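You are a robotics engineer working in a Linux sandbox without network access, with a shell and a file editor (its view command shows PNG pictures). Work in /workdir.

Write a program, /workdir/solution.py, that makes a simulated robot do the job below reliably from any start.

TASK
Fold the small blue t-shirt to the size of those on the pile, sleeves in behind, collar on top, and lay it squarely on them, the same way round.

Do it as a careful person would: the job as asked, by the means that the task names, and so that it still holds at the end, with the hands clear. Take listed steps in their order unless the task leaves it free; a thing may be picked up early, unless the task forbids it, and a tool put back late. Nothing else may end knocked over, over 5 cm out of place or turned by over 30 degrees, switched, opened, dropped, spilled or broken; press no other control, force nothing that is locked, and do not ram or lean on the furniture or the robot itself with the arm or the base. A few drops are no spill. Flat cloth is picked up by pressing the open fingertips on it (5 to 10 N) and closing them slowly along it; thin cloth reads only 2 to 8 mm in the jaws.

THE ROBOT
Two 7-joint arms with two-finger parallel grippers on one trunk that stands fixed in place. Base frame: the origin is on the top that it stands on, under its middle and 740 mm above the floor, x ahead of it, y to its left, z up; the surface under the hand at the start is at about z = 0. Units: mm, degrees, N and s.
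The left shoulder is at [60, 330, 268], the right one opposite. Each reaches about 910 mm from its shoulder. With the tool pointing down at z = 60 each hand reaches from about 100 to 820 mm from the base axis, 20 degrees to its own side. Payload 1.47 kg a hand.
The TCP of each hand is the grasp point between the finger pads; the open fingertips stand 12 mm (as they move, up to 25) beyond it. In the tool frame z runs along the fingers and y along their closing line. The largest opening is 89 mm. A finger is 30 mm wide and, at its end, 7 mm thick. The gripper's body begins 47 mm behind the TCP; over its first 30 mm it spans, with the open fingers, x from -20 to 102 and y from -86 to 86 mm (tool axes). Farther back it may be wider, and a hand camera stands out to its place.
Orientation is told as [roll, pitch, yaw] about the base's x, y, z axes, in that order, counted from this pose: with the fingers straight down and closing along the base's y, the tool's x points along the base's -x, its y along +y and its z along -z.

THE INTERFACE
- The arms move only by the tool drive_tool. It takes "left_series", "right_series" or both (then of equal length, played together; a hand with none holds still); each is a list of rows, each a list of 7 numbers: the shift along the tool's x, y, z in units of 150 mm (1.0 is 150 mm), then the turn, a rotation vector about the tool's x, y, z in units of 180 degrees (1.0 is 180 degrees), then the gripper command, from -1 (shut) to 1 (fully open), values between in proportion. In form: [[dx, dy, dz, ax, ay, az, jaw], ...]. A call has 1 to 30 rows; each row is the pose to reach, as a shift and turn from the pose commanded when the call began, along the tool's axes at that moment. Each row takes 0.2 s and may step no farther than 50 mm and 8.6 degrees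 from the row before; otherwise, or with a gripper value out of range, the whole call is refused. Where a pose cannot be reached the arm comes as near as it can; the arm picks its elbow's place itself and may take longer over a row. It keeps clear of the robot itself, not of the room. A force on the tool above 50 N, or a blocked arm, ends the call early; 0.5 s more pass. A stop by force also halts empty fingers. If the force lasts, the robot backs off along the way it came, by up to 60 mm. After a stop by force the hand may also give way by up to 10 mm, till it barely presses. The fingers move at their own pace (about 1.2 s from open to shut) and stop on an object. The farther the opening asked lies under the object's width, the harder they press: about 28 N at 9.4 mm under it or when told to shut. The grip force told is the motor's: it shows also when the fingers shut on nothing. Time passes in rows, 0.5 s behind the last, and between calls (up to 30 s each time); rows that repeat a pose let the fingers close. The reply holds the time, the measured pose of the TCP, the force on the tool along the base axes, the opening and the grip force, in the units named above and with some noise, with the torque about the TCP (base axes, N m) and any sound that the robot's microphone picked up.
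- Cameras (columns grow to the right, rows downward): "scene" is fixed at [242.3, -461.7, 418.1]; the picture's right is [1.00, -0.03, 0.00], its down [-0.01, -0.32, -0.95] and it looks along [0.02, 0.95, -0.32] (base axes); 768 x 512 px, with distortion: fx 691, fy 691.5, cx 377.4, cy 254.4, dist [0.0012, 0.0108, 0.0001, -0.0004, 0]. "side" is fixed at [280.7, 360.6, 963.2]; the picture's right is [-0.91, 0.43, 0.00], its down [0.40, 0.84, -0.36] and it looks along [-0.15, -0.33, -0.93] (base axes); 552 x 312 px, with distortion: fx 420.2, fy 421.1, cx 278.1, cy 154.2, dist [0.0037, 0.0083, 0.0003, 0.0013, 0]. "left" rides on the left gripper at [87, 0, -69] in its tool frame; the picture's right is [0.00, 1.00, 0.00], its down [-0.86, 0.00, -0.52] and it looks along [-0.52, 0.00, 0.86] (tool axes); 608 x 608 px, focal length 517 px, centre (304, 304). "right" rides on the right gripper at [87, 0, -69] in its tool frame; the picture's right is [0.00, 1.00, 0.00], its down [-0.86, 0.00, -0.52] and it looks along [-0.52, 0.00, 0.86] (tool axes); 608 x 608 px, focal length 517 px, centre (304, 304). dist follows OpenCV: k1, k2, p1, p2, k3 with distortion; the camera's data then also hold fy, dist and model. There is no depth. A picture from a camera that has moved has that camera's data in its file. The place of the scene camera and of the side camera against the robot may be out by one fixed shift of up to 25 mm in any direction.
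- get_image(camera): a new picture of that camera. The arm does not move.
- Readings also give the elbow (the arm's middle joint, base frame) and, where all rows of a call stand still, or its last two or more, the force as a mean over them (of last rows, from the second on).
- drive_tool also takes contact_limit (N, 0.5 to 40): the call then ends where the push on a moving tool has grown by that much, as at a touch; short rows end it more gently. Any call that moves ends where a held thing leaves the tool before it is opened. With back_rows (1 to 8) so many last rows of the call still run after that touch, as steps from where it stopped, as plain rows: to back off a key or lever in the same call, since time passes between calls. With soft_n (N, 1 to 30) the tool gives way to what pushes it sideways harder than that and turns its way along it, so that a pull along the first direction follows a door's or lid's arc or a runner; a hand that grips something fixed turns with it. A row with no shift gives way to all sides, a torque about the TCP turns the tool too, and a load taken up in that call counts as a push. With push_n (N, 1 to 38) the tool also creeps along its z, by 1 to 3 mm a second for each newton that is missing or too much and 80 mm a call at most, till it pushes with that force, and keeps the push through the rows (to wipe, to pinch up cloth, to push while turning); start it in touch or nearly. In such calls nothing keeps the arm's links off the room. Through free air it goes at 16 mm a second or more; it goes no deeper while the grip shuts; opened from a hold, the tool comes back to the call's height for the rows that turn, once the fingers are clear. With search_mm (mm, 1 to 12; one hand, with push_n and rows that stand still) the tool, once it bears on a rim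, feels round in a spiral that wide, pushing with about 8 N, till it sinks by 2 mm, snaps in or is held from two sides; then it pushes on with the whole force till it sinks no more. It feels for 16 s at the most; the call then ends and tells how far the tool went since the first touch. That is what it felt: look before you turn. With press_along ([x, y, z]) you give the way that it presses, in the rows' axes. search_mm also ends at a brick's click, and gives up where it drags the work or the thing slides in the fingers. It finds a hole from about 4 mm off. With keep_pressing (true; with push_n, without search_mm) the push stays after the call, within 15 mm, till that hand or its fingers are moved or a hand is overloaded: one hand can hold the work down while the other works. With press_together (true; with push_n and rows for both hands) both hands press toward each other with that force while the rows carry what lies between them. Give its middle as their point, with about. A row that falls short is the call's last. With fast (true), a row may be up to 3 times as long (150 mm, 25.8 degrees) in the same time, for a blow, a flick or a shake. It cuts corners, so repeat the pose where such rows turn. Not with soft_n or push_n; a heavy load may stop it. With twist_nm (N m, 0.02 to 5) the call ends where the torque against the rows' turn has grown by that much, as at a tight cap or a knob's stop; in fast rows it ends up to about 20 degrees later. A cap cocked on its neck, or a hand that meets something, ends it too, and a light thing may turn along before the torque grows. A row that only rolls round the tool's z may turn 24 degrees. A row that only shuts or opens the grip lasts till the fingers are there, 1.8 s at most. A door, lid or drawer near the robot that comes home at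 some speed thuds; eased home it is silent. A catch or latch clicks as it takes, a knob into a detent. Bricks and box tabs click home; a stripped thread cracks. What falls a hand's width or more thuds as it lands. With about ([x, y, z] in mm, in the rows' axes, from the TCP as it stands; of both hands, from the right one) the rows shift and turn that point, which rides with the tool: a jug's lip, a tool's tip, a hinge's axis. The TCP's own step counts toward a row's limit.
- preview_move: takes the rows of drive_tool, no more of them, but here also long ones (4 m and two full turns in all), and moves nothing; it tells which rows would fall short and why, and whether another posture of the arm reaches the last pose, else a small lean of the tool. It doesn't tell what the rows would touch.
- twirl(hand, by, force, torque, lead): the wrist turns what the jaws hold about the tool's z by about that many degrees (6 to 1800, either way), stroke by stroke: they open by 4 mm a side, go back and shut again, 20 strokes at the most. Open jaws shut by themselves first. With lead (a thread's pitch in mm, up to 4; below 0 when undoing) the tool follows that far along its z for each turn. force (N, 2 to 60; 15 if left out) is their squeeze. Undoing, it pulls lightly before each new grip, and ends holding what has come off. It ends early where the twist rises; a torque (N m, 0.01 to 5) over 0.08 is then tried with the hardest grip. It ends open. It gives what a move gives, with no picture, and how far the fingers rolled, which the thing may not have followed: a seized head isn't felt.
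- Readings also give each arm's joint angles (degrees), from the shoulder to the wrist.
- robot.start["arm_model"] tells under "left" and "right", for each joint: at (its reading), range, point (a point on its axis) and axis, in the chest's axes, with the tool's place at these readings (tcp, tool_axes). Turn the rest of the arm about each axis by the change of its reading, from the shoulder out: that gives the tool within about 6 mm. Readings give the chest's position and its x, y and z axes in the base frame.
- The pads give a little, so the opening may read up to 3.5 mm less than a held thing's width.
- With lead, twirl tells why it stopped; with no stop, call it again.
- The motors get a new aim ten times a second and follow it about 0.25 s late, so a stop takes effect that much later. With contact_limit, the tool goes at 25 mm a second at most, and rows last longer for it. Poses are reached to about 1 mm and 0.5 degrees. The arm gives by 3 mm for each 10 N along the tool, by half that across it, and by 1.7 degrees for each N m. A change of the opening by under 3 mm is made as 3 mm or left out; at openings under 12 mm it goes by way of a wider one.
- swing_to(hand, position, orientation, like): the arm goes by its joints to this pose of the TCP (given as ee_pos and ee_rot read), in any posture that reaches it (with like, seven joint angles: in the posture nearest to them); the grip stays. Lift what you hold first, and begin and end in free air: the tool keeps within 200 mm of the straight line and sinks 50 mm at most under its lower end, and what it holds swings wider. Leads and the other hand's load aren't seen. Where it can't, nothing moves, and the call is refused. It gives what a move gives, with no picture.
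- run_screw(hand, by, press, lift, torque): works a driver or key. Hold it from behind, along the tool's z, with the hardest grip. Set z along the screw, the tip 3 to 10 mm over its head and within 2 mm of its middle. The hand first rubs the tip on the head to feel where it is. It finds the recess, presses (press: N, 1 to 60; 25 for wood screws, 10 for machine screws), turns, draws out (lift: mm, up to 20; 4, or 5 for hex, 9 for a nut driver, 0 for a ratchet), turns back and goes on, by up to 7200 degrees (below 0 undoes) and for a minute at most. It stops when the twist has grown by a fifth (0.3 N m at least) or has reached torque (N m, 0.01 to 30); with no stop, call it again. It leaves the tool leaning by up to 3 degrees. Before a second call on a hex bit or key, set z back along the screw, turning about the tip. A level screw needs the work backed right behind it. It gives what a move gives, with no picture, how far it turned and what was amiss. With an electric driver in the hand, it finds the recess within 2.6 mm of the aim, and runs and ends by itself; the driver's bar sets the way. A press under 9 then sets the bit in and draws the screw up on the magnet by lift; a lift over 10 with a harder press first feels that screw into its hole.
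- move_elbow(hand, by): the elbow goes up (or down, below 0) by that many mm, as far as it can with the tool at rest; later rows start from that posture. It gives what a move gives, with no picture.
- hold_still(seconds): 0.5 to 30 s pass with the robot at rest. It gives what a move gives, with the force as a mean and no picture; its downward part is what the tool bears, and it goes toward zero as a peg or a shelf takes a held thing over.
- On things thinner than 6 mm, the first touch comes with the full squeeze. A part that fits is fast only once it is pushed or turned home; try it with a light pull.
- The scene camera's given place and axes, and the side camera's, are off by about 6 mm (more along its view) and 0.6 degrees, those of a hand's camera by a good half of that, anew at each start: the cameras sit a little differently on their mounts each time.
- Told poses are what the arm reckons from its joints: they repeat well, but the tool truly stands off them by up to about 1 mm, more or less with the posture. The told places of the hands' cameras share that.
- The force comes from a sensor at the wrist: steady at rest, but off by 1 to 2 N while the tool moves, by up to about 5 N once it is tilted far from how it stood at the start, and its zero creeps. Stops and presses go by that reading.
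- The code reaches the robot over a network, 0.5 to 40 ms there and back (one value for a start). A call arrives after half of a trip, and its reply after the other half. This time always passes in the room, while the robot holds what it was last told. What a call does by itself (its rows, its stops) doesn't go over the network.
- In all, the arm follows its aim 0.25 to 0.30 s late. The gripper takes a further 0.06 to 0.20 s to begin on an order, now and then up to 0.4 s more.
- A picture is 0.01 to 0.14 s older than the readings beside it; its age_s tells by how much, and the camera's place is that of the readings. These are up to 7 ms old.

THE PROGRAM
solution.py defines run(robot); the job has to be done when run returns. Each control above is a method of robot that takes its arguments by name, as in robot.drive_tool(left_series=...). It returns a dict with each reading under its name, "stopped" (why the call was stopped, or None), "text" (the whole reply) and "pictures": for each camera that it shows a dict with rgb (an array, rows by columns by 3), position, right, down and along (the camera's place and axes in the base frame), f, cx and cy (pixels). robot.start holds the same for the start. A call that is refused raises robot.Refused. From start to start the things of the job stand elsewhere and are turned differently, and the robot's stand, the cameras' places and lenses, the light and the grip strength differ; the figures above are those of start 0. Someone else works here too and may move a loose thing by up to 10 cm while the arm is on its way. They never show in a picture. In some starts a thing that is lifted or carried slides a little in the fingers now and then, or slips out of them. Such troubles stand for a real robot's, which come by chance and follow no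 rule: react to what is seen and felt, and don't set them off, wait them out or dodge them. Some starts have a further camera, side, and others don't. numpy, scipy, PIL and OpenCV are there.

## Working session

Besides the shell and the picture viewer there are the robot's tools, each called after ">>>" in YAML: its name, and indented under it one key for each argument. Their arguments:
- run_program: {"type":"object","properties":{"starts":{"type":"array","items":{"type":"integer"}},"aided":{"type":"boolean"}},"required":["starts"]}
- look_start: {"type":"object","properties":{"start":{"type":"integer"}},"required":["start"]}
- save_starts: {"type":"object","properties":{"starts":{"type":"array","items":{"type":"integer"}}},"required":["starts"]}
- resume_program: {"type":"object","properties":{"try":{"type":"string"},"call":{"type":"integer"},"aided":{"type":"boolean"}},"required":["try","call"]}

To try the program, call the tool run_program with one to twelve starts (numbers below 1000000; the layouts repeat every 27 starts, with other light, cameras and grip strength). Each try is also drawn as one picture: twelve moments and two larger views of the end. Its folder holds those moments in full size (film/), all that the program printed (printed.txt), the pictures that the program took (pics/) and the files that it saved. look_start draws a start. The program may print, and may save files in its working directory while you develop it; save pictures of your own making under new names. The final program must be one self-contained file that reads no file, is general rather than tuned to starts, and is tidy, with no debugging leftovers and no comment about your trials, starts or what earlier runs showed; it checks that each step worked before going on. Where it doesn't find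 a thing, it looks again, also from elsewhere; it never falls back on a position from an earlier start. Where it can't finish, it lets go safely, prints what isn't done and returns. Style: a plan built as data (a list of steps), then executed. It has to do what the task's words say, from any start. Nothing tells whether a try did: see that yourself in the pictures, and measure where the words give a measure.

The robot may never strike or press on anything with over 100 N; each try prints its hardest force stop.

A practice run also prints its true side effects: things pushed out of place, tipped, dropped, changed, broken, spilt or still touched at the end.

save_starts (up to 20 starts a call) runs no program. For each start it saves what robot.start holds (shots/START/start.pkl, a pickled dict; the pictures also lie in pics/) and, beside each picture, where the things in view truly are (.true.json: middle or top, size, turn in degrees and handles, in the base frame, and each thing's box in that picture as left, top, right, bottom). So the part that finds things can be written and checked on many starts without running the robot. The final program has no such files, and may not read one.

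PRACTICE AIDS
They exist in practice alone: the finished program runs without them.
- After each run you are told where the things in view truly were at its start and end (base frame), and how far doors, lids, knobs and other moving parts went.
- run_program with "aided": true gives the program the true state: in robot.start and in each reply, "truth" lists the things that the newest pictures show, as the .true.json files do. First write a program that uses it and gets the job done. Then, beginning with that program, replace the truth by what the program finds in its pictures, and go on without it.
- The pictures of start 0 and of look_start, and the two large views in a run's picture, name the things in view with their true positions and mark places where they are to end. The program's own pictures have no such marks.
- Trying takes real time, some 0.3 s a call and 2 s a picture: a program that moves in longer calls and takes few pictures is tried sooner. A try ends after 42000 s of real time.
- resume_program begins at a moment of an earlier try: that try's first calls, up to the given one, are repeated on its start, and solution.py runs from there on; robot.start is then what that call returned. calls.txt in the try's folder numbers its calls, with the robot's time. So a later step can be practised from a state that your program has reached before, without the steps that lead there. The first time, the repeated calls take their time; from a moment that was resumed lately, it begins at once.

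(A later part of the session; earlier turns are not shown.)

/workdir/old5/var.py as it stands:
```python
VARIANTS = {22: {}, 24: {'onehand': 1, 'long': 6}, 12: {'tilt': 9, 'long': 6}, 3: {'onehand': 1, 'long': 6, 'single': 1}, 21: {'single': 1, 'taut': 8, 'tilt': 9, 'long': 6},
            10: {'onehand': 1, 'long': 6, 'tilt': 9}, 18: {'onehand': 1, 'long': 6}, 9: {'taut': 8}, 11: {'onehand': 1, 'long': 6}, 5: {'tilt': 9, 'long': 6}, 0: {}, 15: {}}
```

```bash
cd /workdir; cat plan.py
```

```text
# An arm is a chain of balls: column, upper arm, forearm, wrist, gripper, camera and fingers.

COLUMN = np.array([[0.0, 0.0, -210.0], [0.0, 0.0, -110.0], [0.0, 0.0, 0.0]])
HAND_BALLS = np.array([[0, 0, -247], [0, 0, -170], [0, 0, -100], [0, 40, -60], [0, -40, -60], [80, 0, -75], [0, 0, 0]], float)
RADII = np.array([62, 55, 72, 65, 65, 65, 55, 50, 52, 48, 45, 45, 30, 30, 28, 22], float)
MAST = np.array([[0.0, 0.0, 40.0], [0.0, 0.0, 110.0], [-40.0, 0.0, 250.0], [-60.0, 0.0, 400.0]])
TRUNK = np.vstack([BASES["left"] + COLUMN, BASES["right"] + COLUMN, MAST])
TRUNK_RADII = np.array([78, 72, 72] * 2 + [55] * 4, float)
FINGERTIP = 24.0
AMPLE = 25.0
PARTED, BRUSH = 30.0, 36.0
LEANS = np.vstack([[0, 0]] + [size * toward(np.arange(0, 360, 45)) for size in (13, 27, 42)])
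MORE_LEANS = np.vstack([[0, 0]] + [size * toward(np.arange(0, 360, 30)) for size in (10, 20, 31, 43, 55, 67)])


def arm_balls(hand, poses):
    """Middles of the balls, and the distance from the shoulder to the wrist."""
    axes, shoulder = axes_of(poses), BASES[hand]
    lower = poses[..., None, :3] + HAND_BALLS @ np.swapaxes(axes, -1, -2)
    z, reach = axes[..., 2], lower[..., 0, :] - shoulder
    reach = reach - 76 * unit(reach - z * (reach * z).sum(-1, keepdims=True))
    span, line = norm(reach), unit(reach)
    along = np.clip((span ** 2 + 298 ** 2 - 351 ** 2) / (2 * span + 1e-6), -297, 297)[..., None]
    elbow = along * line + np.sqrt(298 ** 2 - along ** 2) * unit([0, 0, 1] - line * line[..., 2:])
    links = [elbow * t for t in (0.35, 0.7, 1)] + [elbow + (reach - elbow) * t for t in (0.33, 0.66, 1)]
    column = np.broadcast_to(COLUMN, lower.shape[:-2] + COLUMN.shape)
    return np.concatenate([shoulder + column, shoulder + np.stack(links, -2), lower], -2), span


def gap(a, a_radii, b, b_radii):
    squared = (a * a).sum(-1)[..., None] + (b * b).sum(-1)[..., None, :] - 2 * a @ np.swapaxes(b, -1, -2)
    return (np.sqrt(np.maximum(squared, 0)) - a_radii[:, None] - b_radii).min((-1, -2))


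def shared(*paths):
    """The ways of sharing one or two paths out to the hands."""
    return [dict(zip(hands, paths)) for hands in permutations(HANDS, len(paths))]


class Room:
    """Where the table top is free, and how well the arms fit over it."""

    def __init__(self, top, pile, pile_height):
        rows = np.flatnonzero(top.sum(1) > 100)
        self.wall = GRID[rows[-1], 0, 0] + 10
        self.free = depth_in(top & ~pile)
        self.off_pile, self.pile_height = -depth_in(pile), pile_height
        self.clear_of_tall = depth_in(top | (GRID[..., 0] < self.wall - 170)) + 10

    def ease(self, hand, poses):
        """Room to spare for one arm, in mm, and its balls."""
        balls, span = arm_balls(hand, poses)
        lower, radii = balls[..., 8:, :], RADII[8:]
        xy, z = lower[..., :2], lower[..., 2]
        things = [np.maximum(sample(self.free, xy) + 8, z - 55), np.maximum(sample(self.clear_of_tall, xy), z - 220),
                  self.wall - 10 - lower[..., 0], np.maximum(sample(self.off_pile, xy), z - self.pile_height) - 6]
        limits = [636 - span, 0.4 * (span - 140), 3 * (np.min(things, axis=0) - radii).min(-1), 3 * (z - radii - 15)[..., :-1].min(-1),
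                  gap(lower, radii, TRUNK, TRUNK_RADII)]
        return np.min(limits, axis=0), balls

    def ease_of_both(self, poses):
        (left, left_balls), (right, right_balls) = (self.ease(hand, poses[hand]) for hand in HANDS)
        return np.minimum(np.minimum(left, right), gap(left_balls, RADII, right_balls, RADII))

    def ease_along(self, paths):
        """The least room to spare on the way through these poses."""
        poses = {h: np.vstack([np.linspace(a, b, 8) for a, b in zip(path, path[1:])]) for h, path in paths.items()}
        return (self.ease_of_both(poses) if len(poses) == 2 else self.ease(*next(iter(poses.items())))[0]).min()

    def windings(self, hand, paths):
        """The spins that a hand may begin its path with, half a turn apart; the one that suits wrist and camera comes first."""
        path = np.array(paths[hand])
        out = bearing(hand, path)

        def trouble(spins):
            camera = path[:, :2] + 90 * toward(spins)
            crowded = max(150 - norm(camera[:, None] - TRUNK[[0, 3, 6], :2]).min(), camera[:, 0].max() + 60 - self.wall, 0)
            if len(paths) == 2:
                crowded += max(300 - norm(camera - np.array(paths[OTHER[hand]])[:, :2]).min(), 0) / 3
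            return max(np.abs(spins - out).max() - 160, 0) + 0.3 * crowded + 0.02 * np.abs(spins - out).max()
        either = [min((path[:, 3] + 360 * k + half for k in range(-2, 3)), key=trouble) for half in (0, 180)]
        return [spins[0] for spins in sorted(either, key=trouble)]

    def fit(self, paths, spins=None, pinch=True, leans=LEANS):
        """Turns paths of the fingertips into paths of the hands, leaned as far as they need to be.

        At a pinch, the first point, both fingers have to stand level. Returns the room to spare and the paths."""
        options, ease, balls, strain = {}, {}, {}, 0
        for hand, path in paths.items():
            path = np.array(path)
            first = spins[hand] if spins else self.windings(hand, paths)[0]
            wanted, out = path[:, 3] + 180 * np.round((first - path[0, 3]) / 180), bearing(hand, path)
            path[:, 3] = np.clip(wanted, out - 162, out + 162)
            strain = max(strain, np.abs(wanted - path[:, 3]).max())
            poses = np.repeat(path[:, None], len(leans), 1)
            poses[..., 4:6] += leans
            if pinch:
                poses[0, :, 4:6] = path[0, 4:6] + np.linspace(-30, 30, len(leans))[:, None] * toward(path[0, 3])
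            axes = axes_of(poses)
            poses[..., :3] -= FINGERTIP * axes[..., 2]
            poses[..., 2] += 15 * np.abs(axes[..., 2, 0]) + (7 + poses[..., 6] / 2) * np.abs(axes[..., 2, 1])
            options[hand] = poses
            ease[hand], balls[hand] = self.ease(hand, poses)
        cost = {h: 0.25 * norm(options[h][..., 4:6] - np.array(paths[h])[:, None, 4:6]) for h in paths}
        for hand in paths:
            cost[hand][0] *= 2 if pinch else 1
        if len(paths) == 2:
            spare = np.minimum(np.minimum(ease["left"][:, :, None], ease["right"][:, None]),
                               gap(balls["left"][:, :, None], RADII, balls["right"][:, None], RADII))
            merit = np.minimum(spare, AMPLE) - cost["left"][:, :, None] - cost["right"][:, None]
            picks = dict(zip(HANDS, np.divmod(merit.reshape(len(merit), -1).argmax(1), len(leans))))
        else:
            (hand,) = paths
            merit = np.minimum(ease[hand], AMPLE) - cost[hand]
            picks = {hand: merit.argmax(1)}
        fitted = {h: [poses[i] for poses, i in zip(options[h], picks[h])] for h in paths}
        worst = min(merit.reshape(len(merit), -1).max(1).min(), self.ease_along(fitted) + 8)
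        crossing = max(r[1] - l[1] for l, r in zip(paths["left"], paths["right"])) if len(paths) == 2 else 0
        return worst - max(strain - 10, 0) - 0.2 * max(crossing - 100, 0), fitted

    def best_fit(self, *paths):
        """Fits one or two fingertip paths to the hands that they suit better."""
        return max((self.fit(share) for share in shared(*paths)), key=lambda fitted: fitted[0])

    def ways(self, shares, leans=LEANS):
        """All fits of these shares of the work, with each hand turned either way round; the roomiest comes first."""
        ways = []
        for paths in shares:
            windings = {hand: self.windings(hand, paths) for hand in paths}
            for picks in product((0, 1), repeat=len(paths)):
                spare, fitted = self.fit(paths, {h: windings[h][pick] for h, pick in zip(paths, picks)}, leans=leans)
                ways.append((spare - 3 * sum(picks), fitted))
        return sorted(ways, key=lambda way: -way[0])

    def site(self, footprint, merit, angle, near):
        """The frame, turned about by angle and not far from near, where the footprint lies free and merit(frame) is best."""
        centres, middle = np.array(list(product(range(120, 740, 30), range(-420, 560, 30))), float), footprint.mean(0)

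        def framed(q):
            return Frame(q[:2], q[2]).shifted(-middle)

        def worth(q):
            parts = np.r_[min(sample(self.free, framed(q).to_table(footprint)).min() + 10, AMPLE), merit(framed(q))]
            return parts.min() + 0.3 * parts.mean() - 0.1 * abs(q[2] - angle) - 0.03 * max(norm(q[:2] - near) - 250, 0)

        ranked, scatter = [], np.random.default_rng(0)
        for turn in angle + np.arange(-60, 61, 12):
            spread = centres[:, None] + Frame((0, 0), turn).to_table(footprint - middle)
            far = np.max([norm(centres - BASES[hand][:2]) for hand in HANDS], axis=0)
            crowded = np.maximum(135 - norm(spread[:, :, None] - TRUNK[[0, 3, 6], :2]).min((1, 2)), 0)
            rough = np.minimum(sample(self.free, spread).min(1), AMPLE) - 0.5 * crowded - 0.15 * np.abs(far - 480)
            seeds = []
            for centre in centres[np.argsort(-rough)[:100]]:
                if len(seeds) < 9 and all(norm(centre - seed[:2]) > 55 for seed in seeds):
                    seeds.append(np.r_[centre, turn])
            ranked += [(worth(seed), seed) for seed in seeds]
        for kept, trials, size in ((22, 10, 20), (8, 24, 12), (3, 36, 7), (1, 30, 4)):
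            ranked = sorted(ranked, key=lambda entry: -entry[0])[:kept]
            for i, _ in product(range(len(ranked)), range(trials)):
                if max(entry[0] for entry in ranked) < 25:
                    q = ranked[i][1] + size * scatter.normal(size=3) * [1, 1, 0.3]
                    ranked[i] = max(ranked[i], (worth(q), q), key=lambda entry: entry[0])
        return framed(ranked[0][1])


class Frame:
    """Axes on the table: u across a shirt, to the left, and v down from its collar, which points along angle."""

    def __init__(self, origin, angle):
        self.origin, self.angle = np.asarray(origin, float), float(angle)
        self.axes = np.array([toward(self.angle + 90), -toward(self.angle)])

    def to_table(self, uv):
        return self.origin + np.asarray(uv, float) @ self.axes

    def from_table(self, xy):
        return (np.asarray(xy, float) - self.origin) @ self.axes.T

    def turned_about(self, uv, angle):
        pivot = self.to_table(uv)
        return Frame(pivot + turned(self.origin - pivot, angle), self.angle + angle)

    def shifted(self, uv):
        return Frame(self.to_table(uv), self.angle)

    def path(self, points, ridge, brush=BRUSH):
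        """Fingertip path through (u, v, z) points; ridge is the way of the pinched fold, from the collar's.

        Letting go takes one more point: the parted fingers brush on over the edge that they held."""
        points = np.array(points, float)
        path = [pose(self.to_table(p[:2]), p[2], self.angle + ridge) for p in points]
        if brush:
            path[-1][6] = PARTED
            path.append(changed(path[-1], xy=path[-1][:2] + brush * unit(path[-1][:2] - path[-2][:2])))
        return path
```

```bash
cd /workdir; cat folds.py
```

```text
# The shirt lying flat, as (u, v) points from the middle of its collar round one side to the hem.

HALF_WIDTH, LENGTH = 155.0, 440.0
HALF_SHAPE = np.array([[0, 12], [22, 9], [41, 0], [58, 16], [145, 57], [245, 110], [194, 199], [HALF_WIDTH, 186], [HALF_WIDTH, LENGTH]])
SHAPE = np.vstack([HALF_SHAPE, HALF_SHAPE[:0:-1] * [-1, 1]])
FOOTPRINT = np.vstack([resample(SHAPE * [0.94, 1], 40), [(u, v) for u in (-70, 70) for v in (100, 220, 340)]])
CUFF = np.array([228.0, 140.0])
BITE = 28.0
JAWS = 42.0
INSET = BITE - JAWS / 2
LOOP = 13.0
TAPER = 16.0
SHOULDER = np.array([152.0, 60.0])
PRINT_DOWN = 143.0
HEM_GRIP = 2 * HALF_WIDTH - 42
FOLD_BITE, FOLD_JAWS = 32.0, 50.0


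class Lay:
    """Lays the hanging shirt out: both hands go down and back, so that it trails out flat on a site."""

    def __init__(self, site, by_hem=True):
        self.frame = site if by_hem else site.turned_about((0, LENGTH / 2), 180)
        self.hang = LENGTH - BITE - (0 if by_hem else 50)
        self.left = 1 if abs(wrap(self.frame.angle)) < 90 else -1

    def paths(self, width):
        course = ((-35, self.hang + 55), (-22, self.hang + 8), (0.5 * self.hang, 0.46 * self.hang), (self.hang - 12, 9))
        return {h: self.frame.path([(self.left * SIDE[h] * width / 2, v, z) for v, z in course], 90) for h in HANDS}

    def lift(self, left, right):
        """Lifts two grips, whose spins point into the cloth, to hang over the frame, each turned to face the other."""
        line, width = heading(left - right), norm((left - right)[:2])
        swing = wrap(self.frame.angle + 90 * self.left - 90) - wrap(line - 90)
        middle, above = (left + right)[:2] / 2, self.frame.to_table((0, 170))
        paths = {}
        for hand, grip in zip(HANDS, (left, right)):
            facing = wrap(line + 90 + 90 * SIDE[hand] - grip[3])
            paths[hand] = [pose(middle + t * (above - middle) + SIDE[hand] * width / 2 * toward(line + t * swing), z,
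                                grip[3] + t * (swing + facing)) for t, z in ((0, 0), (0.15, 120), (0.6, 290), (1, self.hang + 50))]
        return paths

    def ways(self, room, left, right):
        """Fits the lift and the lay together."""
        lift, lay = self.lift(left, right), self.paths(HEM_GRIP)
        return room.ways([{h: lift[h] + [changed(p, spin=lift[h][-1][3]) for p in lay[h]] for h in HANDS}])

    def held(self, edge):
        """Whether an edge lies where the hands let go."""
        return self.frame.from_table(np.mean(edge, axis=0))[1] > self.hang - 90


def cuff_path(frame, side, cuff):
    """Draws a sleeve out flat by its cuff, which lies at (u, v) with u counted outward."""
    bite = np.clip(cuff[0] - HALF_WIDTH - 2, 15, BITE)
    v = np.clip(CUFF[1] - 14, cuff[1] - 22, cuff[1] + 3)
    start = cuff[0] - bite + JAWS / 2
    end = max(CUFF[0] + 2 - bite - 0.6 * max(v - 135, 0), start - 2)
    course = [(start, cuff[1], 0), (start - 8, cuff[1], 13), (end, v, 13)]
    return frame.path(np.array(course) * [side, 1, 1], 0, brush=14)


def sleeve_path(frame, side, crease, cuff):
    """Turns a sleeve over onto the back, about the line at crease."""
    reach, v = cuff[0] - BITE - crease, cuff[1]
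    course = [(cuff[0] - INSET, v, 0), (crease + reach - 3, v, 0.3 * reach), (crease + 0.38 * reach, v, 0.86 * reach),
              (crease - 0.25 * reach, v, 0.76 * reach), (crease - reach + LOOP, v, 16)]
    return frame.path(np.array(course) * [side, 1, 1], 0)


def corner_path(frame, side, crease, corner):
    """Turns a corner of the hem over onto the back."""
    v, end = corner[1] - 20, 2 * (crease - TAPER) - (corner[0] - BITE) + LOOP
    taut = v + np.clip(LENGTH - corner[1], 0, 20)
    course = [(corner[0] - INSET, v, 0), (corner[0] - BITE, v, 18), (0.6 * corner[0] + 0.4 * end - 5, taut, 42),
              (0.3 * corner[0] + 0.7 * end - 5, taut, 38), (end, taut, 14)]
    return frame.path(np.array(course) * [side, 1, 1], 0)


def hem_path(frame, grip, length, shift=0.0):
    """Carries the hem, taken at the (u, v) of grip, over to the shoulders and by shift to the left, folding the shirt to that length."""
    (u, hem), end = grip, 2 * length - LENGTH + BITE + LOOP
    arm = (hem - BITE - end) / 2
    crease = end + arm
    course = [(u, hem - INSET, 0), (u, crease + 0.8 * arm, 0.35 * arm), (u + shift / 2, crease + 0.2 * arm, 0.75 * arm),
              (u + shift, crease - 0.4 * arm, 0.65 * arm), (u + shift, end, 24)]
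    return frame.path(course, 90)


def folding_merit(room, frame):
    """The room that the arms have for the three folds in this frame."""
    hem = hem_path(frame, (0, LENGTH), 212)
    merits = [room.best_fit([hem[0], hem[2], hem[5]])[0]]
    for side in (1, -1):
        paths = sleeve_path(frame, side, 92, CUFF)[::4], corner_path(frame, side, 92, (HALF_WIDTH, LENGTH))[::4]
        together = room.best_fit(*paths)[0]
        merits.append(together if together > 0 else max(together, min(min(room.best_fit(path)[0] for path in paths) - 15, 0)))
    return merits


def site_merit(room, frame):
    paths = {hand: path[::2] for hand, path in Lay(frame).paths(HEM_GRIP).items()}
    return [min(room.fit(paths, pinch=False)[0] + 8, AMPLE), *folding_merit(room, frame)]


class Packet:
    """The folded shirt on the table, in a frame that runs down its middle."""

    def __init__(self, patch, frame):
        profile = Profile(patch, frame)
        self.frame, self.width = frame.shifted((profile.middle(), 0)), sum(profile.chest())
        self.length = np.median(profile.bottom(profile.middle() + np.arange(-60, 61, 10)))
        self.grip = self.length - FOLD_BITE + FOLD_JAWS / 2
        self.fullness = patch.sum() * CELL ** 2 / (self.width * self.length)
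        self.overhang = overhang(patch, self.frame, self.width, self.length)

    def transfer(self, pile, start, swing):
        """The path that hangs the packet by its fold, swings it round and trails it over the pile, from start at the collar's edge on."""
        z, hang = pile.height + 8, self.length - FOLD_BITE
        end = (pile.length + self.length) / 2 - 10
        take = self.frame.path([(0, self.grip, 0), (0, 0.8 * hang, 0.7 * hang), (0, 0.7 * hang, z + hang + 70)], 90, brush=0)
        give = pile.frame.path([(0, start, z + hang + 68), (0, start + 12, z + hang), (0, 0.55 * hang, z + 0.65 * hang), (0, end, z + 20)], 90)
        return take + [changed(p, spin=take[0][3] + swing) for p in give]

    def transfers(self, pile, start):
        swing = wrap(pile.frame.angle - self.frame.angle - 180)
        return [{hand: self.transfer(pile, start, s)} for hand in HANDS for s in (swing, swing - 360 * np.sign(swing))]


def overhang(patch, frame, width, length):
    """How far the patch stands out over a rectangle that has its collar at the frame."""
    return (np.abs(frame.from_table(outline(patch)) - (0, length / 2)) - (width / 2, length / 2)).max()


def edge_grips(patch, first, second):
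    """Grips just inside of an edge's two corners, their spins pointing along it."""
    along, depth = unit(second - first), depth_in(patch)
    inward = turned(along, 90)
    grips = []
    for corner, way in ((first, along), (second, -along)):
        for offset in range(21, 50, 4):
            line = corner + offset * way + np.arange(-25, 40)[:, None] * inward
            edge = line[np.argmax(sample(depth, line) > 0)]
            if sample(depth, edge + BITE * inward) > 12:
                break
        grips.append(pose(edge + INSET * inward, 0, heading(way)))
    return grips


def straight_edges(ring):
    """Edges of the outline that could be the hem, likeliest first: (doubt, first end, second end)."""
    index = cKDTree(ring).query([tip[0] for tip in tips(ring, widest=145)])[1]
    edges = []
    for first, last in permutations(index, 2):
        run = np.roll(ring, -first, 0)[:(last - first) % len(ring) + 1]
        length, along = norm(run[-1] - run[0]), unit(run[-1] - run[0])
        if not 250 < length < 350 or len(run) * 3 > 1.15 * length:
            continue
        s, off = ((run[6:-6] - run[0]) @ np.array([along, turned(along, 90)]).T).T
        curve = np.polyval(np.polyfit(s, off, 2), s)
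        legs = ring[first - 22] - run[0], ring[(last + 22) % len(ring)] - run[-1]
        slants = [wrap(heading(leg) - heading(along) - 90) for leg in legs]
        doubt = abs(length - 2 * HALF_WIDTH + 8) / 16 + (off - curve).std() / 1.2 + np.ptp(curve) / 15 + np.abs(slants).sum() / 50
        edges.append((doubt, run[0], run[-1]))
    return sorted((edge for edge in edges if edge[0] < 5.5), key=lambda edge: edge[0])


def end_corners(ring, way):
    """The two corners at that end of the outline, counter-clockwise."""
    def merit(pair):
        (a, _, a_angle), (b, _, b_angle) = pair
        return (a + b) @ way / 2 - 0.5 * abs((b - a) @ turned(way, 90) - 2 * HALF_WIDTH + 15) - 0.15 * (a_angle + b_angle)
    first, second = max(permutations(tips(ring, widest=150), 2), key=merit)
    return first[0], second[0]


def nearest_corners(ring, frame, corner):
    """The places of the outline next to a flat shirt's corner and its mirror image, counter-clockwise, and how far off they lie."""
    corners = frame.to_table([corner, corner * [-1, 1]])
    gaps, index = cKDTree(ring).query(corners if corner[1] > LENGTH / 2 else corners[::-1])
    return tuple(ring[index]), gaps.sum()


class Profile:
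    """The edges of a patch of cloth in a shirt's frame."""

    ACROSS, DOWN = np.arange(-300, 301, 2.0), np.arange(-80, 541, 2.0)

    def __init__(self, patch, frame):
        self.frame = frame
        uv = np.dstack(np.meshgrid(self.ACROSS, self.DOWN))
        self.inside = sample(patch.astype(np.float32), frame.to_table(uv)) > 0.5

    def side(self, side, v):
        """How far out that side lies at these v."""
        return np.interp(v, self.DOWN, np.where(self.inside, side * self.ACROSS, -300).max(1) + 1)

    def chest(self):
        """How far out the folded sides lie on the left and on the right."""
        return [np.median(self.side(side, np.arange(60, 190, 10))) for side in (1, -1)]

    def middle(self):
        left, right = self.chest()
        return (left - right) / 2

    def cuff(self, side):
        """Where to take that side's cuff, a little below its upper corner, with u counted outward."""
        v = np.arange(50, 216, 2.0)
        out = self.side(side, v)
        if out.max() < HALF_WIDTH + 22:
            return np.array([self.side(side, 130), 130])
        upper = v[np.argmax(np.where(out > HALF_WIDTH + 20, out - 0.6 * v, -np.inf))]
        return np.array([self.side(side, upper + 26), upper + 26])

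    def top(self, u):
        return np.interp(u, self.ACROSS, np.where(self.inside, self.DOWN[:, None], 540).min(0) - 1)

    def bottom(self, u):
        return np.interp(u, self.ACROSS, np.where(self.inside, self.DOWN[:, None], -80).max(0) + 1)


def shoulder_line(u):
    return np.interp(np.abs(u), *HALF_SHAPE[:5].T)


def settled(patch, frame, sides, span=(230, 400)):
    """The frame that fits the collar and the straight sides; sides tells their u, or None where they are folded in."""
    depth = depth_in(patch)
    u, v = np.linspace(-80, 80, 21), np.linspace(*span, 12)
    collar = np.c_[u, shoulder_line(u)]
    free = [side for side, at in sides.items() if at is None]
    profile = Profile(patch, frame)

    def misfit(q):
        at = {**sides, **dict(zip(free, q[3:]))}
        points = np.vstack([collar] + [np.c_[side * (at[side] - (side in free) * TAPER * v / LENGTH), v] for side in at])
        moved = Frame(frame.origin + q[:2], frame.angle + q[2] / 4)
        return sample(depth, moved.to_table(points))
    start = np.r_[0, 0, 0, [np.median(profile.side(side, v)) for side in free]]
    q = least_squares(misfit, start, loss="soft_l1", f_scale=3.0,
                      jac=lambda q: np.stack([misfit(q + e) - misfit(q - e) for e in np.eye(len(q))], 1) / 2).x
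    return Frame(frame.origin + q[:2], frame.angle + q[2] / 4)


def settled_by_chest(patch, frame):
    return settled(patch, frame, {1: None, -1: None}, (60, 190))


def best_match(patch):
    """The frame in which most of the patch's outline follows that of a flat shirt, and the share that does."""
    home = Frame((600, 0), 0)
    depth = depth_in(filled(home.to_table(SHAPE)))
    sleeves = filled(home.to_table([(-270, 50), (270, 50), (230, 225), (-230, 225)]))
    reward = np.exp(-(depth / 10) ** 2) - np.clip(-depth / 30 - 0.4, 0, 1) * np.where(sleeves, 0.3, 1.5)
    ring, middle = outline(patch, 10.0), GRID[patch].mean(0)
    middles = np.array(list(product(range(-84, 85, 12), range(140, 321, 12))))
    matches = []
    for angle in range(-180, 180, 4):
        scores = sample(reward, home.to_table(Frame(middle, angle).from_table(ring) + middles[:, None])).mean(1)
        matches.append((scores.max(), Frame(middle, angle).shifted(-middles[scores.argmax()])))
    share, frame = max(matches, key=lambda match: match[0])
    return frame, share


def lying_open(patch, frame):
    """The frame, refined, and how far the patch is from a shirt spread out in it (1 is just fit to fold)."""
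    frame = settled(patch, frame, {1: HALF_WIDTH, -1: HALF_WIDTH})
    profile = Profile(patch, frame)
    u, v = np.linspace(-80, 80, 21), np.linspace(240, 390, 16)
    sides = np.abs([profile.side(side, v) - HALF_WIDTH for side in (1, -1)])
    collar = np.abs(profile.top(u) - shoulder_line(u))
    hem = np.abs(profile.bottom(1.4 * u) - LENGTH)
    return frame, max(sides.mean() / 9, sides.max() / 25, collar.mean() / 9, hem.max() / 25)
```

```bash
cd /workdir; sed -n 1,270p job.py
```

```text
HIGH, CLOSE = 680.0, 480.0
TIGHT, TOO_TIGHT = -12.0, -24.0
BRISKLY = {"step": 100, "turn": 22, "fast": True}
TIME_LIMIT = 170.0


def backed(p, by):
    """The pose drawn back along the fingers."""
    return np.r_[p[:3] - by * axes_of(p)[:, 2], p[3:]]


class Pile:
    """A folded shirt's rectangle at the height of its top, with the frame at its collar."""

    def __init__(self, view, patch, height):
        self.height = height
        corners = cv2.boxPoints(cv2.minAreaRect(outline(patch).astype(np.float32))).astype(float)
        short, long = sorted((corners[1] - corners[0], corners[2] - corners[1]), key=norm)
        self.width, self.length, self.middle = norm(short), norm(long), corners.mean(0)
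        self.fullness = patch.sum() * CELL ** 2 / (self.width * self.length)
        logo = patches(ndimage.binary_fill_holes(cv2.morphologyEx(view.logo(patch).astype(np.uint8), cv2.MORPH_CLOSE, disc(4))), 1200)
        self.logo = GRID[logo[0]].mean(0) if logo else None
        if logo and long @ (self.logo - self.middle) > 0:
            long = -long
        self.frame = Frame(self.middle + long / 2, heading(long))

    def corners(self, margin=0.0):
        u, v = self.width / 2 + margin, self.length + margin
        return self.frame.to_table([(u, -margin), (u, v), (-u, v), (-u, -margin)])

    def shade(self, view):
        """The cells that the pile covers in a view of the table."""
        foot = self.corners(9)
        top = view.eye[:2] + (foot - view.eye[:2]) * view.eye[2] / (view.eye[2] - self.height)
        return filled(cv2.convexHull(np.vstack([foot, top]).astype(np.float32))[:, 0])


class Job:
    def __init__(self, robot):
        self.arms = Arms(robot)
        self.top = self.room = self.pile = self.frame = self.patch = self.packet = self.shirt_at = None
        self.seen_from = self.last_lay = self.way_back = None
        self.face_up, self.print_shows, self.on_pile, self.stacked = True, False, False, False
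        self.sites, self.misses = {}, 0

    # Moving

    def move(self, paths, **options):
        stopped = self.arms.go(paths, **options)
        if stopped:
            raise Setback(stopped)

    def route(self, goals):
        """The way for the empty hands to their goals, one after the other or by their own sides if they would meet."""
        at = dict(self.arms.at)
        goals = {**at, **goals}
        ahead = {h: changed(p, xy=(max(p[0], 360), p[1]), z=max(p[2], 330)) for h, p in at.items()}
        routes = [[goals], *([{**at, h: goals[h]}, goals] for h in HANDS), [PARKED, goals]]
        routes += [[{**at, h: PARKED[h]}, PARKED, goals] for h in HANDS] + [[PARKED, {**PARKED, h: goals[h]}, goals] for h in HANDS]
        routes += [[ahead, {**ahead, h: PARKED[h]}, PARKED, goals] for h in HANDS]

        def spare(route):
            stops = [at] + route
            poses = {h: np.vstack([np.linspace(a[h], b[h], 16)[1:-1] for a, b in zip(stops, stops[1:])]) for h in HANDS}
            return min(self.room.ease_of_both(poses).min(), 12) - 2 * len(route)
        tried = []
        for route in sorted(routes, key=spare, reverse=True):
            paths = {h: [stop[h] for stop in route] for h in HANDS}
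            tried.append((self.arms.shortfall(paths), paths))
            if tried[-1][0] == 0:
                break
        return min(tried, key=lambda entry: entry[0])[1]

    def travel(self, route):
        self.arms.go(route, **BRISKLY)
        if max(norm(self.arms.position(h) - route[h][-1][:3]) for h in HANDS) > 15:
            raise Miss("the hands do not get where they should")

    def park(self):
        for _ in range(3):
            self.arms.go(self.route(PARKED), **BRISKLY)
            for hand in HANDS:
                self.arms.straighten(hand)
            if all(map(self.arms.parked, HANDS)):
                return
        raise Setback("the hands cannot be drawn back")

    def choose(self, ways, least=TOO_TIGHT):
        """The roomiest of the ways that the robot can follow: the route to its start and its paths, or None."""
        tried = []
        for spare, paths in ways:
            if spare < least or len(tried) == 4 or (tried and tried[-1][0] == 0):
                break
            above = {h: changed(backed(path[0], 20), z=path[0][2] + 110, opening=JAWS) for h, path in paths.items()}
            route = self.route({**PARKED, **above})
            short = self.arms.shortfall({h: route[h] + paths.get(h, [])[:-1] for h in HANDS})
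            print('FIT', round(spare), short, {h: np.round([p[0], p[-1]]).astype(int).tolist() for h, p in paths.items()})
            tried.append((short, route, paths))
        best = min(tried, key=lambda entry: entry[0], default=(np.inf,))
        if best[0] >= 14: print('NOWAY', round(ways[0][0]), best[0])
        return best[1:] if best[0] < 14 else None

    def pinch(self, way, jaws=JAWS, thickness=4.0, force=6.0):
        """Presses the parted fingertips on the cloth where the paths begin and shuts them along it; returns the rest of the paths."""
        if way is None:
            raise Setback("the arms have no room for the next move")
        route, paths = way
        jaws, force = jaws + 8 * min(self.misses, 2), min(force + self.misses, 9)
        self.travel(route)
        self.seen_from, self.way_back = None, [{h: changed(path[0], z=path[0][2] + 25) for h, path in paths.items()}]
        self.move({h: changed(backed(path[0], thickness + 7), opening=jaws) for h, path in paths.items()}, step=40)
        still = 4 + int(thickness // 20) * 8
        self.move({h: [self.arms.at[h]] * still + [changed(self.arms.at[h], opening=0)] for h in paths}, push_n=force)
        if not self.holding(paths):
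            self.misses += 1
            raise Miss("the fingers catch no cloth")
        self.misses = 0
        return {h: path[1:] for h, path in paths.items()}

    def holding(self, hands):
        return all(self.arms.opening(hand) >= 1.0 for hand in hands)

    def carry(self, paths, step):
        """Carries the cloth along the paths and remembers the way."""
        self.move({h: [changed(p, opening=0) for p in path] for h, path in paths.items()}, step=step)
        self.way_back += [dict(zip(paths, stop)) for stop in zip(*paths.values())]

    def draw_taut(self, widest):
        """Moves the hands apart until the cloth between them pulls; returns how far apart to keep the fingertips."""
        at = self.arms.at
        line = at["left"][:2] - at["right"][:2]
        slack = max(widest - norm(line), 10) / 2
        taut = self.arms.go({h: changed(at[h], xy=at[h][:2] + SIDE[h] * slack * unit(line)) for h in HANDS}, step=10, contact_limit=2.0)
        left, right = (at[h][:3] + FINGERTIP * axes_of(at[h])[:, 2] for h in HANDS)
        return norm(left - right) - (8 if taut else 0)

    def put_down(self, paths, step):
        self.carry({h: path[:-1] for h, path in paths.items()}, step)
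        self.release(paths)

    def release(self, paths):
        """Parts the fingers, brushes on to the paths' ends and rises."""
        self.way_back = None
        self.move({h: [path[-2], path[-1], changed(path[-1], z=path[-1][2] + 30), changed(path[-1], z=path[-1][2] + 110)]
                   for h, path in paths.items()}, step=42)
        self.park()

    def let_go(self):
        """Takes what the hands hold back down to where they got it, opens them and parks them."""
        at, stops, self.way_back = self.arms.at, self.way_back, None
        if stops:
            self.arms.go({h: [changed(stop[h], opening=0) for stop in stops[::-1]] for h in stops[0]})
            self.arms.go({h: changed(at[h], opening=JAWS) for h in stops[0]})
        self.arms.go({h: changed(at[h], z=max(at[h][2] + 30, 200), opening=max(at[h][6], JAWS)) for h in HANDS})
        if self.room:
            self.park()

    # Looking

    def look(self, xy, height):
        """A picture from straight above, by the hand of that side."""
        hand = "left" if xy[1] > 40 else "right"
        nearest, farthest = (300, 480) if height > CLOSE else (200, 600)
        x = np.clip(xy[0], nearest, min(farthest, self.room.wall - 110))
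        self.travel(self.route({**PARKED, hand: eye([x, xy[1], height], 0, 0)}))
        return self.arms.picture(hand)

    def look_at_whole(self, xy, z):
        """A close view that shows the whole patch of cloth next to xy."""
        for height in (CLOSE, CLOSE, HIGH):
            view = View(self.look(xy, height), z)
            found = patches(view.cloth, 6000)
            if found:
                patch = min(found, key=lambda p: norm(GRID[p] - xy).min())
                middle = GRID[patch].mean(0)
                if view.whole(patch) and norm(middle - xy) < 45:
                    return view, patch
                xy = middle
        return None, None

    def find_shirt(self, height, z):
        """Looks for the shirt where it was last, then all over the table, until all of it has been seen."""
        if self.seen_from == height:
            return
        views, xy, asked = [], self.shirt_at, height
        elsewhere = [(380, 10), (380, 300), (380, -280)]
        for _ in range(7):
            views.append(View(self.look(xy, height), z))
            seen = np.any([v.seen for v in views], axis=0)
            found = patches(merged(views, [v.cloth & ~self.pile.shade(v) for v in views]), 9000)
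            if not found and not elsewhere:
                break
            if not found:
                xy, height = elsewhere.pop(0), HIGH
                continue
            self.patch = ndimage.binary_fill_holes(found[0])
            self.shirt_at = GRID[self.patch].mean(0)
            cut = (depth_in(self.patch) > -5) & ~seen
            if not cut.any() or len(views) > 3:
                self.print_shows = merged(views, [v.logo(self.patch & v.cloth) for v in views]).sum() * CELL ** 2 > 250
                self.seen_from = asked
                return
            xy, height = (GRID[cut].mean(0) + self.shirt_at) / 2, HIGH
        raise Setback("the shirt is not to be seen")

    def find_pile(self, xy):
        view, patch = self.look_at_whole(xy, self.pile.height if self.pile else 60.0)
        if view is None:
            return None
        pile = Pile(view, patch, self.pile.height if self.pile else 60.0)
        if pile.fullness < 0.85 or pile.logo is None:
            return None
        if self.pile:
            return pile
        aside = View(self.look(view.eye[:2] + [0, 110 if view.eye[1] < -150 or view.eye[1] > 40 else -110], CLOSE), 60.0)
        again = [Pile(aside, p, 60.0).logo for p in patches(aside.cloth, 6000)]
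        shifts = [logo - pile.logo for logo in again if logo is not None and norm(logo - pile.logo) < 25]
        base = aside.eye[:2] - view.eye[:2]
        height = view.eye[2] - (view.eye[2] - 60.0) / (1 - shifts[0] @ base / (base @ base)) if shifts else 60.0
        view = View(view.picture, height)
        return Pile(view, min(patches(view.cloth, 6000), key=lambda p: norm(GRID[p] - pile.middle).min()), height)

    def find_edges(self):
        """Fits the frame to the sides that still lie open, or else to those that are folded in at the chest."""
        self.find_shirt(HIGH, 5.0)
        profile, v = Profile(self.patch, self.frame), np.arange(230, 400, 10)
        lying = {side: HALF_WIDTH for side in (1, -1) if np.median(profile.side(side, v)) > HALF_WIDTH - 16}
        folded = {side: None for side in (1, -1) if profile.side(side, 130) < HALF_WIDTH - 25}
        if lying or folded:
            self.frame = settled(self.patch, self.frame, lying or folded, (230, 400) if lying else (60, 230))
        return Profile(self.patch, self.frame)

    def find_packet(self):
        self.shirt_at = self.frame.to_table((0, 112))
        self.find_shirt(CLOSE, 12.0)
        middle, _, angle = cv2.minAreaRect(outline(self.patch).astype(np.float32))
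        frame = Frame(middle, self.frame.angle + wrap(4 * (angle - self.frame.angle)) / 4).shifted((0, -110))
        self.packet = packet = Packet(self.patch, settled_by_chest(self.patch, frame))
        self.frame = packet.frame
        self.report(); print('PACKET', packet.width, packet.length, round(packet.fullness, 2), round(packet.overhang, 1))
        wider, longer = packet.width - self.pile.width, packet.length - self.pile.length
        if not (-22 < wider < 28 and -25 < longer < 36) or packet.fullness < 0.85 or packet.overhang > 22:
            raise Setback("the folded shirt is out of shape")

    def report(self):
        p = Profile(self.patch, self.frame); v = np.array([50, 100, 150, 200, 260, 320, 380, 420]); u = np.arange(-80, 81, 20)
        print('FRAME', self.frame.origin, round(self.frame.angle, 1), 'L', p.side(1, v), 'R', p.side(-1, v), 'top', p.top(u), 'bottom', p.bottom(u))

    # Spreading out

    def site(self, angle):
        """The best place for folding with the collar pointing about that way."""
        if angle not in self.sites:
            self.sites[angle] = site = self.room.site(FOOTPRINT, lambda f: site_merit(self.room, f), angle, self.shirt_at)
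            print('SITE', site.origin, round(site.angle), np.array(site_merit(self.room, site)))
        return self.sites[angle]

    def edges_to_lift(self, ring, match):
        """The edges that the shirt may be lifted by, the most promising first, each with whether it is the hem."""
        def held(edge):
            return self.last_lay is not None and self.last_lay.held(edge)
        edges = [((a, b), True) for _, a, b in straight_edges(ring)
                 if not held((a, b)) and (match is None or match.from_table((a + b) / 2)[1] > LENGTH - 70)][:1]
        if match:
            ends = [(*nearest_corners(ring, match, corner), is_hem) for corner, is_hem in ((HALF_SHAPE[-1], True), (SHOULDER, False))]
            edges += [(edge, is_hem) for edge, _, is_hem in sorted(ends, key=lambda end: end[1] + 90 * held(end[0]))]
        elif self.last_lay:
            edges.append((end_corners(ring, -self.last_lay.frame.axes[1]), True))
```

```bash
cd /workdir; sed -n 271,524p job.py; cat var.py; cat dev.py
```

```text
        return [(edge, is_hem) for edge, is_hem in edges if norm(edge[0] - edge[1]) > 165]

    def lay_out_by_edge(self, edge, is_hem):
        """Takes the hem or the shoulders by their corners and lays the shirt out face down, or failing that face up."""
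        grips = edge_grips(self.patch, *edge)
        wearers = grips[::-1] if self.face_up == is_hem else grips
        for angle, hands, face_up in ((0, wearers, False), (180, wearers[::-1], False), (0, wearers[::-1] if is_hem else wearers, True)):
            if hands[0][1] - hands[1][1] < -120:
                continue
            lay = Lay(self.site(angle), by_hem=is_hem or face_up)
            print('HEM' if is_hem else 'SHOULDERS', angle, face_up, *edge)
            way = self.choose(lay.ways(self.room, *hands))
            if way:
                self.lay_out(lay, self.pinch(way), 2 * HALF_WIDTH + (10 if is_hem else 60))
                self.face_up = face_up
                return True
        return False

    def lay_out_by_tips(self, ring):
        """Takes two tips that lie well apart."""
        def merit(pair):
            return -abs(norm(pair[0][0] - pair[1][0]) - 320) - 0.3 * (pair[0][2] + pair[1][2])
        lay = Lay(self.site(0))
        pairs = sorted(combinations(tips(ring, widest=160), 2), key=merit, reverse=True)
        for pair in pairs[self.misses // 2:]:
            grips = sorted((pose(place + 20 * inward, 0, heading(inward)) for place, inward, _ in pair), key=lambda p: -p[1])
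            print('TIPS', pair[0][0], pair[1][0])
            way = self.choose(lay.ways(self.room, *grips), TIGHT - 6)
            if way:
                self.lay_out(lay, self.pinch(way, jaws=50, thickness=8), 400)
                self.face_up = True
                return True
        return False

    def lay_out(self, lay, paths, widest):
        """Lifts the pinched shirt, draws it taut and lays it out."""
        self.carry({hand: path[:3] for hand, path in paths.items()}, 48)
        width = self.draw_taut(widest) if self.holding(HANDS) else HEM_GRIP
        spins = {h: self.arms.at[h][3] for h in HANDS}
        spare, paths = self.room.fit(lay.paths(width), spins, pinch=False)
        while spare < 0 and width > HEM_GRIP + 10:
            width -= 20
            spare, paths = self.room.fit(lay.paths(width), spins, pinch=False)
        print('LAY', 0, round(width), spare)
        if spare < TOO_TIGHT:
            raise Setback("there is no room to lay the shirt out")
        self.shirt_at, self.last_lay = lay.frame.to_table((0, 235)), lay
        self.put_down(paths, 48)

    def move_to_site(self, xy, z, thickness):
        """One hand lifts the shirt at one place and puts it down where there is room."""
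        site = self.site(0).to_table((0, 180))
        ridge = heading(site - xy) + 90
        path = [pose(xy, z, ridge), pose(xy, z + 330, ridge)] + Frame(site, ridge - 90).path([(0, 0, z + 330), (0, 30, 40)], 90, brush=5)
        self.put_down(self.pinch(self.choose(self.room.ways(shared(path))), jaws=60, thickness=thickness), 40)
        self.shirt_at, self.last_lay = site, None

    # The steps: each looks, and tells that it is done or else makes one more attempt

    def survey(self, attempt):
        shift = 60 * attempt
        wide = {"left": eye([380 + shift, 300, HIGH], 0, 0), "right": eye([380 + shift, -280, HIGH], 0, 0)}
        self.move({h: [changed(self.arms.at[h], xy=wide[h][:2] + [40, 0], z=420, spin=0.6 * self.arms.at[h][3]), wide[h]] for h in HANDS},
                  step=90, turn=20, fast=True)
        views = [View(self.arms.picture(hand), 0) for hand in HANDS]
        self.move({"left": eye([380, 10 + shift, HIGH], 0, 0), "right": PARKED["right"]}, step=100, fast=True)
        views.append(View(self.arms.picture("left"), 0))
        cloth = np.any([v.cloth for v in views], axis=0) & np.all([v.cloth | ~v.seen for v in views], axis=0)
        found = sorted(patches(cloth, 3000), key=lambda p: GRID[p].mean(0)[1])
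        if not found:
            return False
        self.top = bare_top(views, cloth)
        self.room = Room(self.top, cloth, 70.0)
        pile = next(filter(None, (self.find_pile(GRID[patch].mean(0)) for patch in found)), None)
        if pile is None:
            self.park()
            return False
        self.take_pile(pile)
        print('PILE', self.pile.middle, self.pile.frame.angle, self.pile.width, self.pile.length, self.pile.height, self.pile.fullness, 'wall', self.room.wall)
        loose = patches(cloth & ~filled(pile.corners(20)), 3000)
        self.shirt_at = GRID[loose[0] if loose else self.top].mean(0)
        return True

    def take_pile(self, pile):
        self.pile, self.room = pile, Room(self.top, filled(pile.corners(7)), pile.height + 12)

    def clear_pile(self, attempt):
        """Takes the shirt off the pile if it has come to lie badly there."""
        if not self.on_pile:
            return True
        if self.misses < 2:
            self.move_to_site(self.pile.middle, self.pile.height + 8, 35)
        self.on_pile = self.stacked = False
        self.take_pile(self.find_pile(self.pile.middle) or self.pile)
        return True

    def spread(self, attempt):
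        """Lifts the shirt by two ends and lays it out, until it lies flat and face down where it can be folded."""
        self.find_shirt(HIGH if self.last_lay else CLOSE, 5.0)
        match, share = best_match(self.patch)
        self.frame, misfit = lying_open(self.patch, match)
        if self.print_shows or misfit < 2:
            self.face_up = self.print_shows
        profile = Profile(self.patch, self.frame)
        sleeves = min(profile.side(side, np.arange(50, 216, 2.0)).max() for side in (1, -1)) - HALF_WIDTH
        print('STATE', self.patch.sum() * 4, round(share, 2), 'up' if self.face_up else 'down', self.print_shows, self.frame.origin, round(self.frame.angle), 'misfit', round(misfit, 2), 'sleeves', sleeves)
        if misfit < 1 and not self.face_up and (sleeves > 14 or attempt > 3):
            print('MERIT', np.array(folding_merit(self.room, self.frame)))
            if min(folding_merit(self.room, self.frame)) > TOO_TIGHT + 4:
                self.last_lay = None
                return True
        ring = outline(self.patch)
        edges = self.edges_to_lift(ring, match if share > 0.42 else None) if self.misses < 3 and attempt % 6 < 5 else []
        if not (any(self.lay_out_by_edge(*edge) for edge in edges) or self.lay_out_by_tips(ring)):
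            self.move_to_site(self.shirt_at, 0, 35)
        return False

    def draw_sleeves(self, attempt):
        """Takes the cuffs and draws the sleeves out flat."""
        self.find_shirt(HIGH, 5.0)
        self.frame = lying_open(self.patch, self.frame)[0]
        profile = Profile(self.patch, self.frame)
        cuffs = {side: profile.cuff(side) for side in (1, -1)}
        self.report(); print('CUFFS', cuffs)
        if min(cuff[0] for cuff in cuffs.values()) > CUFF[0] - (16, 55, 60)[attempt]:
            return True
        way = self.choose(self.room.ways(shared(*(cuff_path(self.frame, side, cuff) for side, cuff in cuffs.items()))), TIGHT)
        if way and attempt < 2:
            paths = self.pinch(way)
            self.carry({hand: path[:1] for hand, path in paths.items()}, 20)
            self.arms.go({hand: changed(path[1], opening=0) for hand, path in paths.items()}, step=5, contact_limit=1.0)
            self.release({hand: np.array(path[1:]) + np.r_[self.arms.at[hand][:2] - path[1][:2], np.zeros(5)] for hand, path in paths.items()})
        return False

    def fold_side(self, attempt, side):
        """Turns the sleeve and the hem's corner over together, or one after the other where the arms are in each other's way."""
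        profile, crease = self.find_edges(), self.pile.width / 2 + (5 if side > 0 else 0) + VAR.get('wide', 0)
        hem = profile.bottom(side * (profile.side(side, 370) - 25))
        cuff, corner = profile.cuff(side), np.array([profile.side(side, hem - 30), hem])
        self.report(); print('SIDE', side, 'crease', round(crease), 'cuff', cuff, 'corner', corner)
        sleeve_out, corner_out = cuff[0] > crease + 40, corner[0] > crease + 15
        if not sleeve_out and not corner_out:
            off = profile.side(side, np.arange(70, 231, 10)) - crease
            if np.abs(off).max() > 25 or profile.bottom(0) < LENGTH - 60:
                raise Setback("the side is not folded straight")
            return True
        sleeves = [sleeve_path(self.frame, side, crease - (0 if corner_out else 14), cuff - (inset, 0)) for inset in (0, 28)]
        corners = [corner_path(self.frame, side, crease, corner - (0, inset)) for inset in (0, 25)]
        choices = [(pair, TIGHT) for pair in product(sleeves, corners) if sleeve_out and corner_out and not VAR.get('single')]
        choices += [([path], least) for least in (TIGHT, TOO_TIGHT) for path in (corners if corner_out else sleeves)]
        way = next(filter(None, (self.choose(self.room.ways(shared(*paths)), least) for paths, least in choices)), None)
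        self.shirt_at = self.frame.to_table((0, 230))
        self.put_down(self.pinch(way), 30)
        return False

    def fold_hem(self, attempt):
        """Takes the hem by its middle, where its corners meet, up to the shoulders."""
        profile = self.find_edges()
        if profile.bottom(0) < 0.75 * LENGTH:
            self.find_packet()
            return True
        across = [side * (profile.side(side, profile.bottom(0) - 30) - 18) for side in (1, -1)]
        shift = profile.middle() - np.mean(across)
        length = self.pile.length - 6
        self.report()
        *corners, middle = (hem_path(self.frame, (u, profile.bottom(u)), length, shift) for u in across + [np.mean(across)])
        way = VAR.get('twohem') and self.choose(self.room.ways(shared(*corners)), 5) or self.choose(self.room.ways(shared(middle), MORE_LEANS))
        self.shirt_at = self.frame.to_table((0, 112))
        self.put_down(self.pinch(way, thickness=10, force=8), 36)
        return False

    def stack(self, attempt):
        """Lifts the packet by the middle of its fold and lays it over onto the pile."""
        if self.stacked:
            return self.check_pile()
        self.find_packet()
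        self.take_pile(self.find_pile(self.pile.middle) or self.pile)
        ways = [(spare - drawback, paths) for start, drawback in ((-40, 0), (-5, 8))
                for spare, paths in self.room.ways(self.packet.transfers(self.pile, start), MORE_LEANS)]
        paths = self.pinch(self.choose(sorted(ways, key=lambda way: -way[0])), jaws=FOLD_JAWS, thickness=14, force=8)
        for first, last in ((0, 2), (2, 3)):
            self.carry({h: path[first:last] for h, path in paths.items()}, 36)
            self.on_pile = last == 3 and not self.holding(paths)
            if not self.holding(paths):
                raise Setback("the folded shirt has slipped out of the fingers")
        self.move({hand: [self.arms.at[hand]] * 3 for hand in paths})
        self.arms.picture('scene')
        self.on_pile = self.stacked = True
        self.put_down({h: path[3:] for h, path in paths.items()}, 30)
        return False

    def check_pile(self):
        """The shirt has to show its print in the right place and must not stand out over the pile."""
        pile = self.pile
        view, patch = self.look_at_whole(pile.middle, pile.height + 25)
        self.arms.picture('scene')
        logo = None if view is None else Pile(view, patch, pile.height + 25).logo
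        if logo is None:
            raise Setback("the shirt's print does not show on the pile")
        off = pile.frame.from_table(logo) - (0, PRINT_DOWN + (pile.length - self.packet.length) / 2)
        standing_out = overhang(patch, pile.frame, pile.width, pile.length)
        print('FINAL', off, round(standing_out, 1), 'pile logo', pile.frame.from_table(pile.logo))
        if VAR.pop('redo', 0) or np.abs(off).max() > 35 or standing_out > 35:
            raise Setback("the shirt does not lie squarely on the pile")
        self.park()
        return True


# What to do, by which step with which arguments, and how many attempts it is given.
PLAN = [
    ("find the shirt and the pile", Job.survey, (), 3),
    ("keep the pile clear", Job.clear_pile, (), 4),
    ("spread the shirt out face down", Job.spread, (), 14),
    ("draw the sleeves out", Job.draw_sleeves, (), 3),
    ("fold one side and its sleeve in", Job.fold_side, (1,), 5),
    ("fold the other side and its sleeve in", Job.fold_side, (-1,), 5),
    ("fold the hem up", Job.fold_hem, (), 4),
    ("lay the shirt on the pile", Job.stack, (), 4),
]
BEGIN_AGAIN, SPREADING = 1, 2


def complete(job, step, arguments, attempts, deadline):
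    for attempt in range(attempts):
        if job.arms.reply["time_s"] > deadline:
            break
        try:
            if step(job, attempt, *arguments):
                return
        except Miss as miss:
            print('MISS', miss)
            job.let_go()
    raise Setback("it does not work out")


def run(robot):
    job, at, setbacks = Job(robot), 0, 0
    while at < len(PLAN):
        name, step, arguments, attempts = PLAN[at]
        print('STEP', name)
        try:
            complete(job, step, arguments, attempts, VAR.get('limit', TIME_LIMIT) if at <= SPREADING else np.inf)
            at += 1
        except Exception as trouble:
            print('SETBACK', f"Could not {name}: {trouble}."); print(traceback.format_exc() if not isinstance(trouble, Setback) else '')
            setbacks += 1
            try:
                job.let_go()
            except (Setback, robot.Refused) as more:
                print(f"The hands could not be parked: {more}.")
            if at == 0 or setbacks > VAR.get('setbacks', 0) or job.arms.reply["time_s"] > VAR.get('limit', TIME_LIMIT):
                print("Not done: " + "; ".join(entry[0] for entry in PLAN[at:]) + ".")
                return
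            at = BEGIN_AGAIN
VARIANTS = {8: {'twohem': 1}, 19: {'wide': 4}, 3: {'single': 1}, 2: {'twohem': 1, 'wide': 4}}


import pickle, time, sys, traceback, builtins
np.set_printoptions(precision=1, suppress=True, linewidth=220)
_LOG = open('log.txt', 'w')
def print(*a, **k):
    _LOG.write(' '.join(map(str, a)) + '\n'); _LOG.flush()
class Spy:
    def __init__(s, robot):
        s.r = robot; s.start = robot.start; s.Refused = robot.Refused; s.t0 = time.time(); s.n = 0; s.last = robot.start; s.truth = robot.start.get('truth')
    def caller(s):
        f = sys._getframe(2)
        while f.f_code.co_name in ('go', 'picture', 'move', 'call', '<listcomp>', '<dictcomp>', 'carry', 'look', 'look_at_whole'): f = f.f_back
        return f.f_code.co_name
    def shirt(s):
        for t in s.truth or []:
            if t['name'].startswith('small'): return t
    def __getattr__(s, name):
        def call(**k):
            tag = s.caller(); rep = getattr(s.r, name)(**k)
            if name == 'preview_move': return rep
            s.n += 1; s.truth = rep.get('truth') or s.truth
            if name == 'get_image':
                P = rep['pictures'][k['camera']]
                P2 = dict(P, truth=rep.get('truth'), state={a: b for a, b in s.last.items() if a[:4] in ('left', 'righ')})
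                pickle.dump(P2, open(f'v_{s.n:03d}_{tag}_{k["camera"]}.pkl', 'wb'))
                print(f'#{s.n} pic {tag} {k["camera"]}'); return rep
            L = s.last = rep; r = lambda v: '[' + ' '.join(f'{x:.0f}' for x in v) + ']'
            rows = len(k.get('left_series') or k.get('right_series') or [])
            print(f"#{s.n} [{time.time()-s.t0:.0f}s t={L['time_s']:.1f}] {tag} n={rows}", *[f"{h[0]}:{r(L[h+'_ee_pos'][:2])[:-1]} {L[h+'_ee_pos'][2]}] {r(L[h+'_ee_rot'])} F{L[h+'_ft_force']} o{L[h+'_opening']} g{L[h+'_gripper_force']}" for h in HANDS if h + '_series' in k or name != 'drive_tool'])
            if L['stopped']: print('    STOP', L['stopped'][:150])
            for line in L['text'].split('\n'):
                if 'out of reach' in line or 'sound' in line or 'heard' in line: print('    NOTE', line[:220])
            t = s.shirt()
            if t and rep.get('truth'): print('      T', *[r(p) for p in t['own_corners'] + [t['neck']]], t['lies_open'], t['top_z'], 'q', r(L['left_joint angles']), r(L['right_joint angles']))
            return rep
        return call
_run = run
LAYOUT = {(292, 147): 0, (250, -51): 1, (351, -131): 2, (343, 5): 3, (369, -155): 4, (401, 285): 5, (298, 57): 6, (333, 174): 7, (296, 68): 8, (403, 135): 9, (346, -134): 10, (419, 197): 11, (313, -3): 12, (337, 72): 13, (309, 172): 14, (162, 74): 15, (298, 129): 16, (383, -79): 17, (321, 2): 18, (357, 3): 19, (444, 148): 20, (300, -40): 21, (327, 69): 22, (338, 233): 23, (325, 50): 24, (323, -122): 25, (345, 76): 26}
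VAR = {}
def run(robot):
    try:
        T = robot.start.get('truth'); k = T and LAYOUT.get(tuple(int(x) for x in T[0]['centre'][:2]))
        VAR.update(globals().get('VARIANTS', {}).get(k, {})); print('LAYOUT', k, VAR)
        _run(Spy(robot))
    except BaseException:
        print('CRASH', traceback.format_exc()); builtins.print(traceback.format_exc()[-300:])
```

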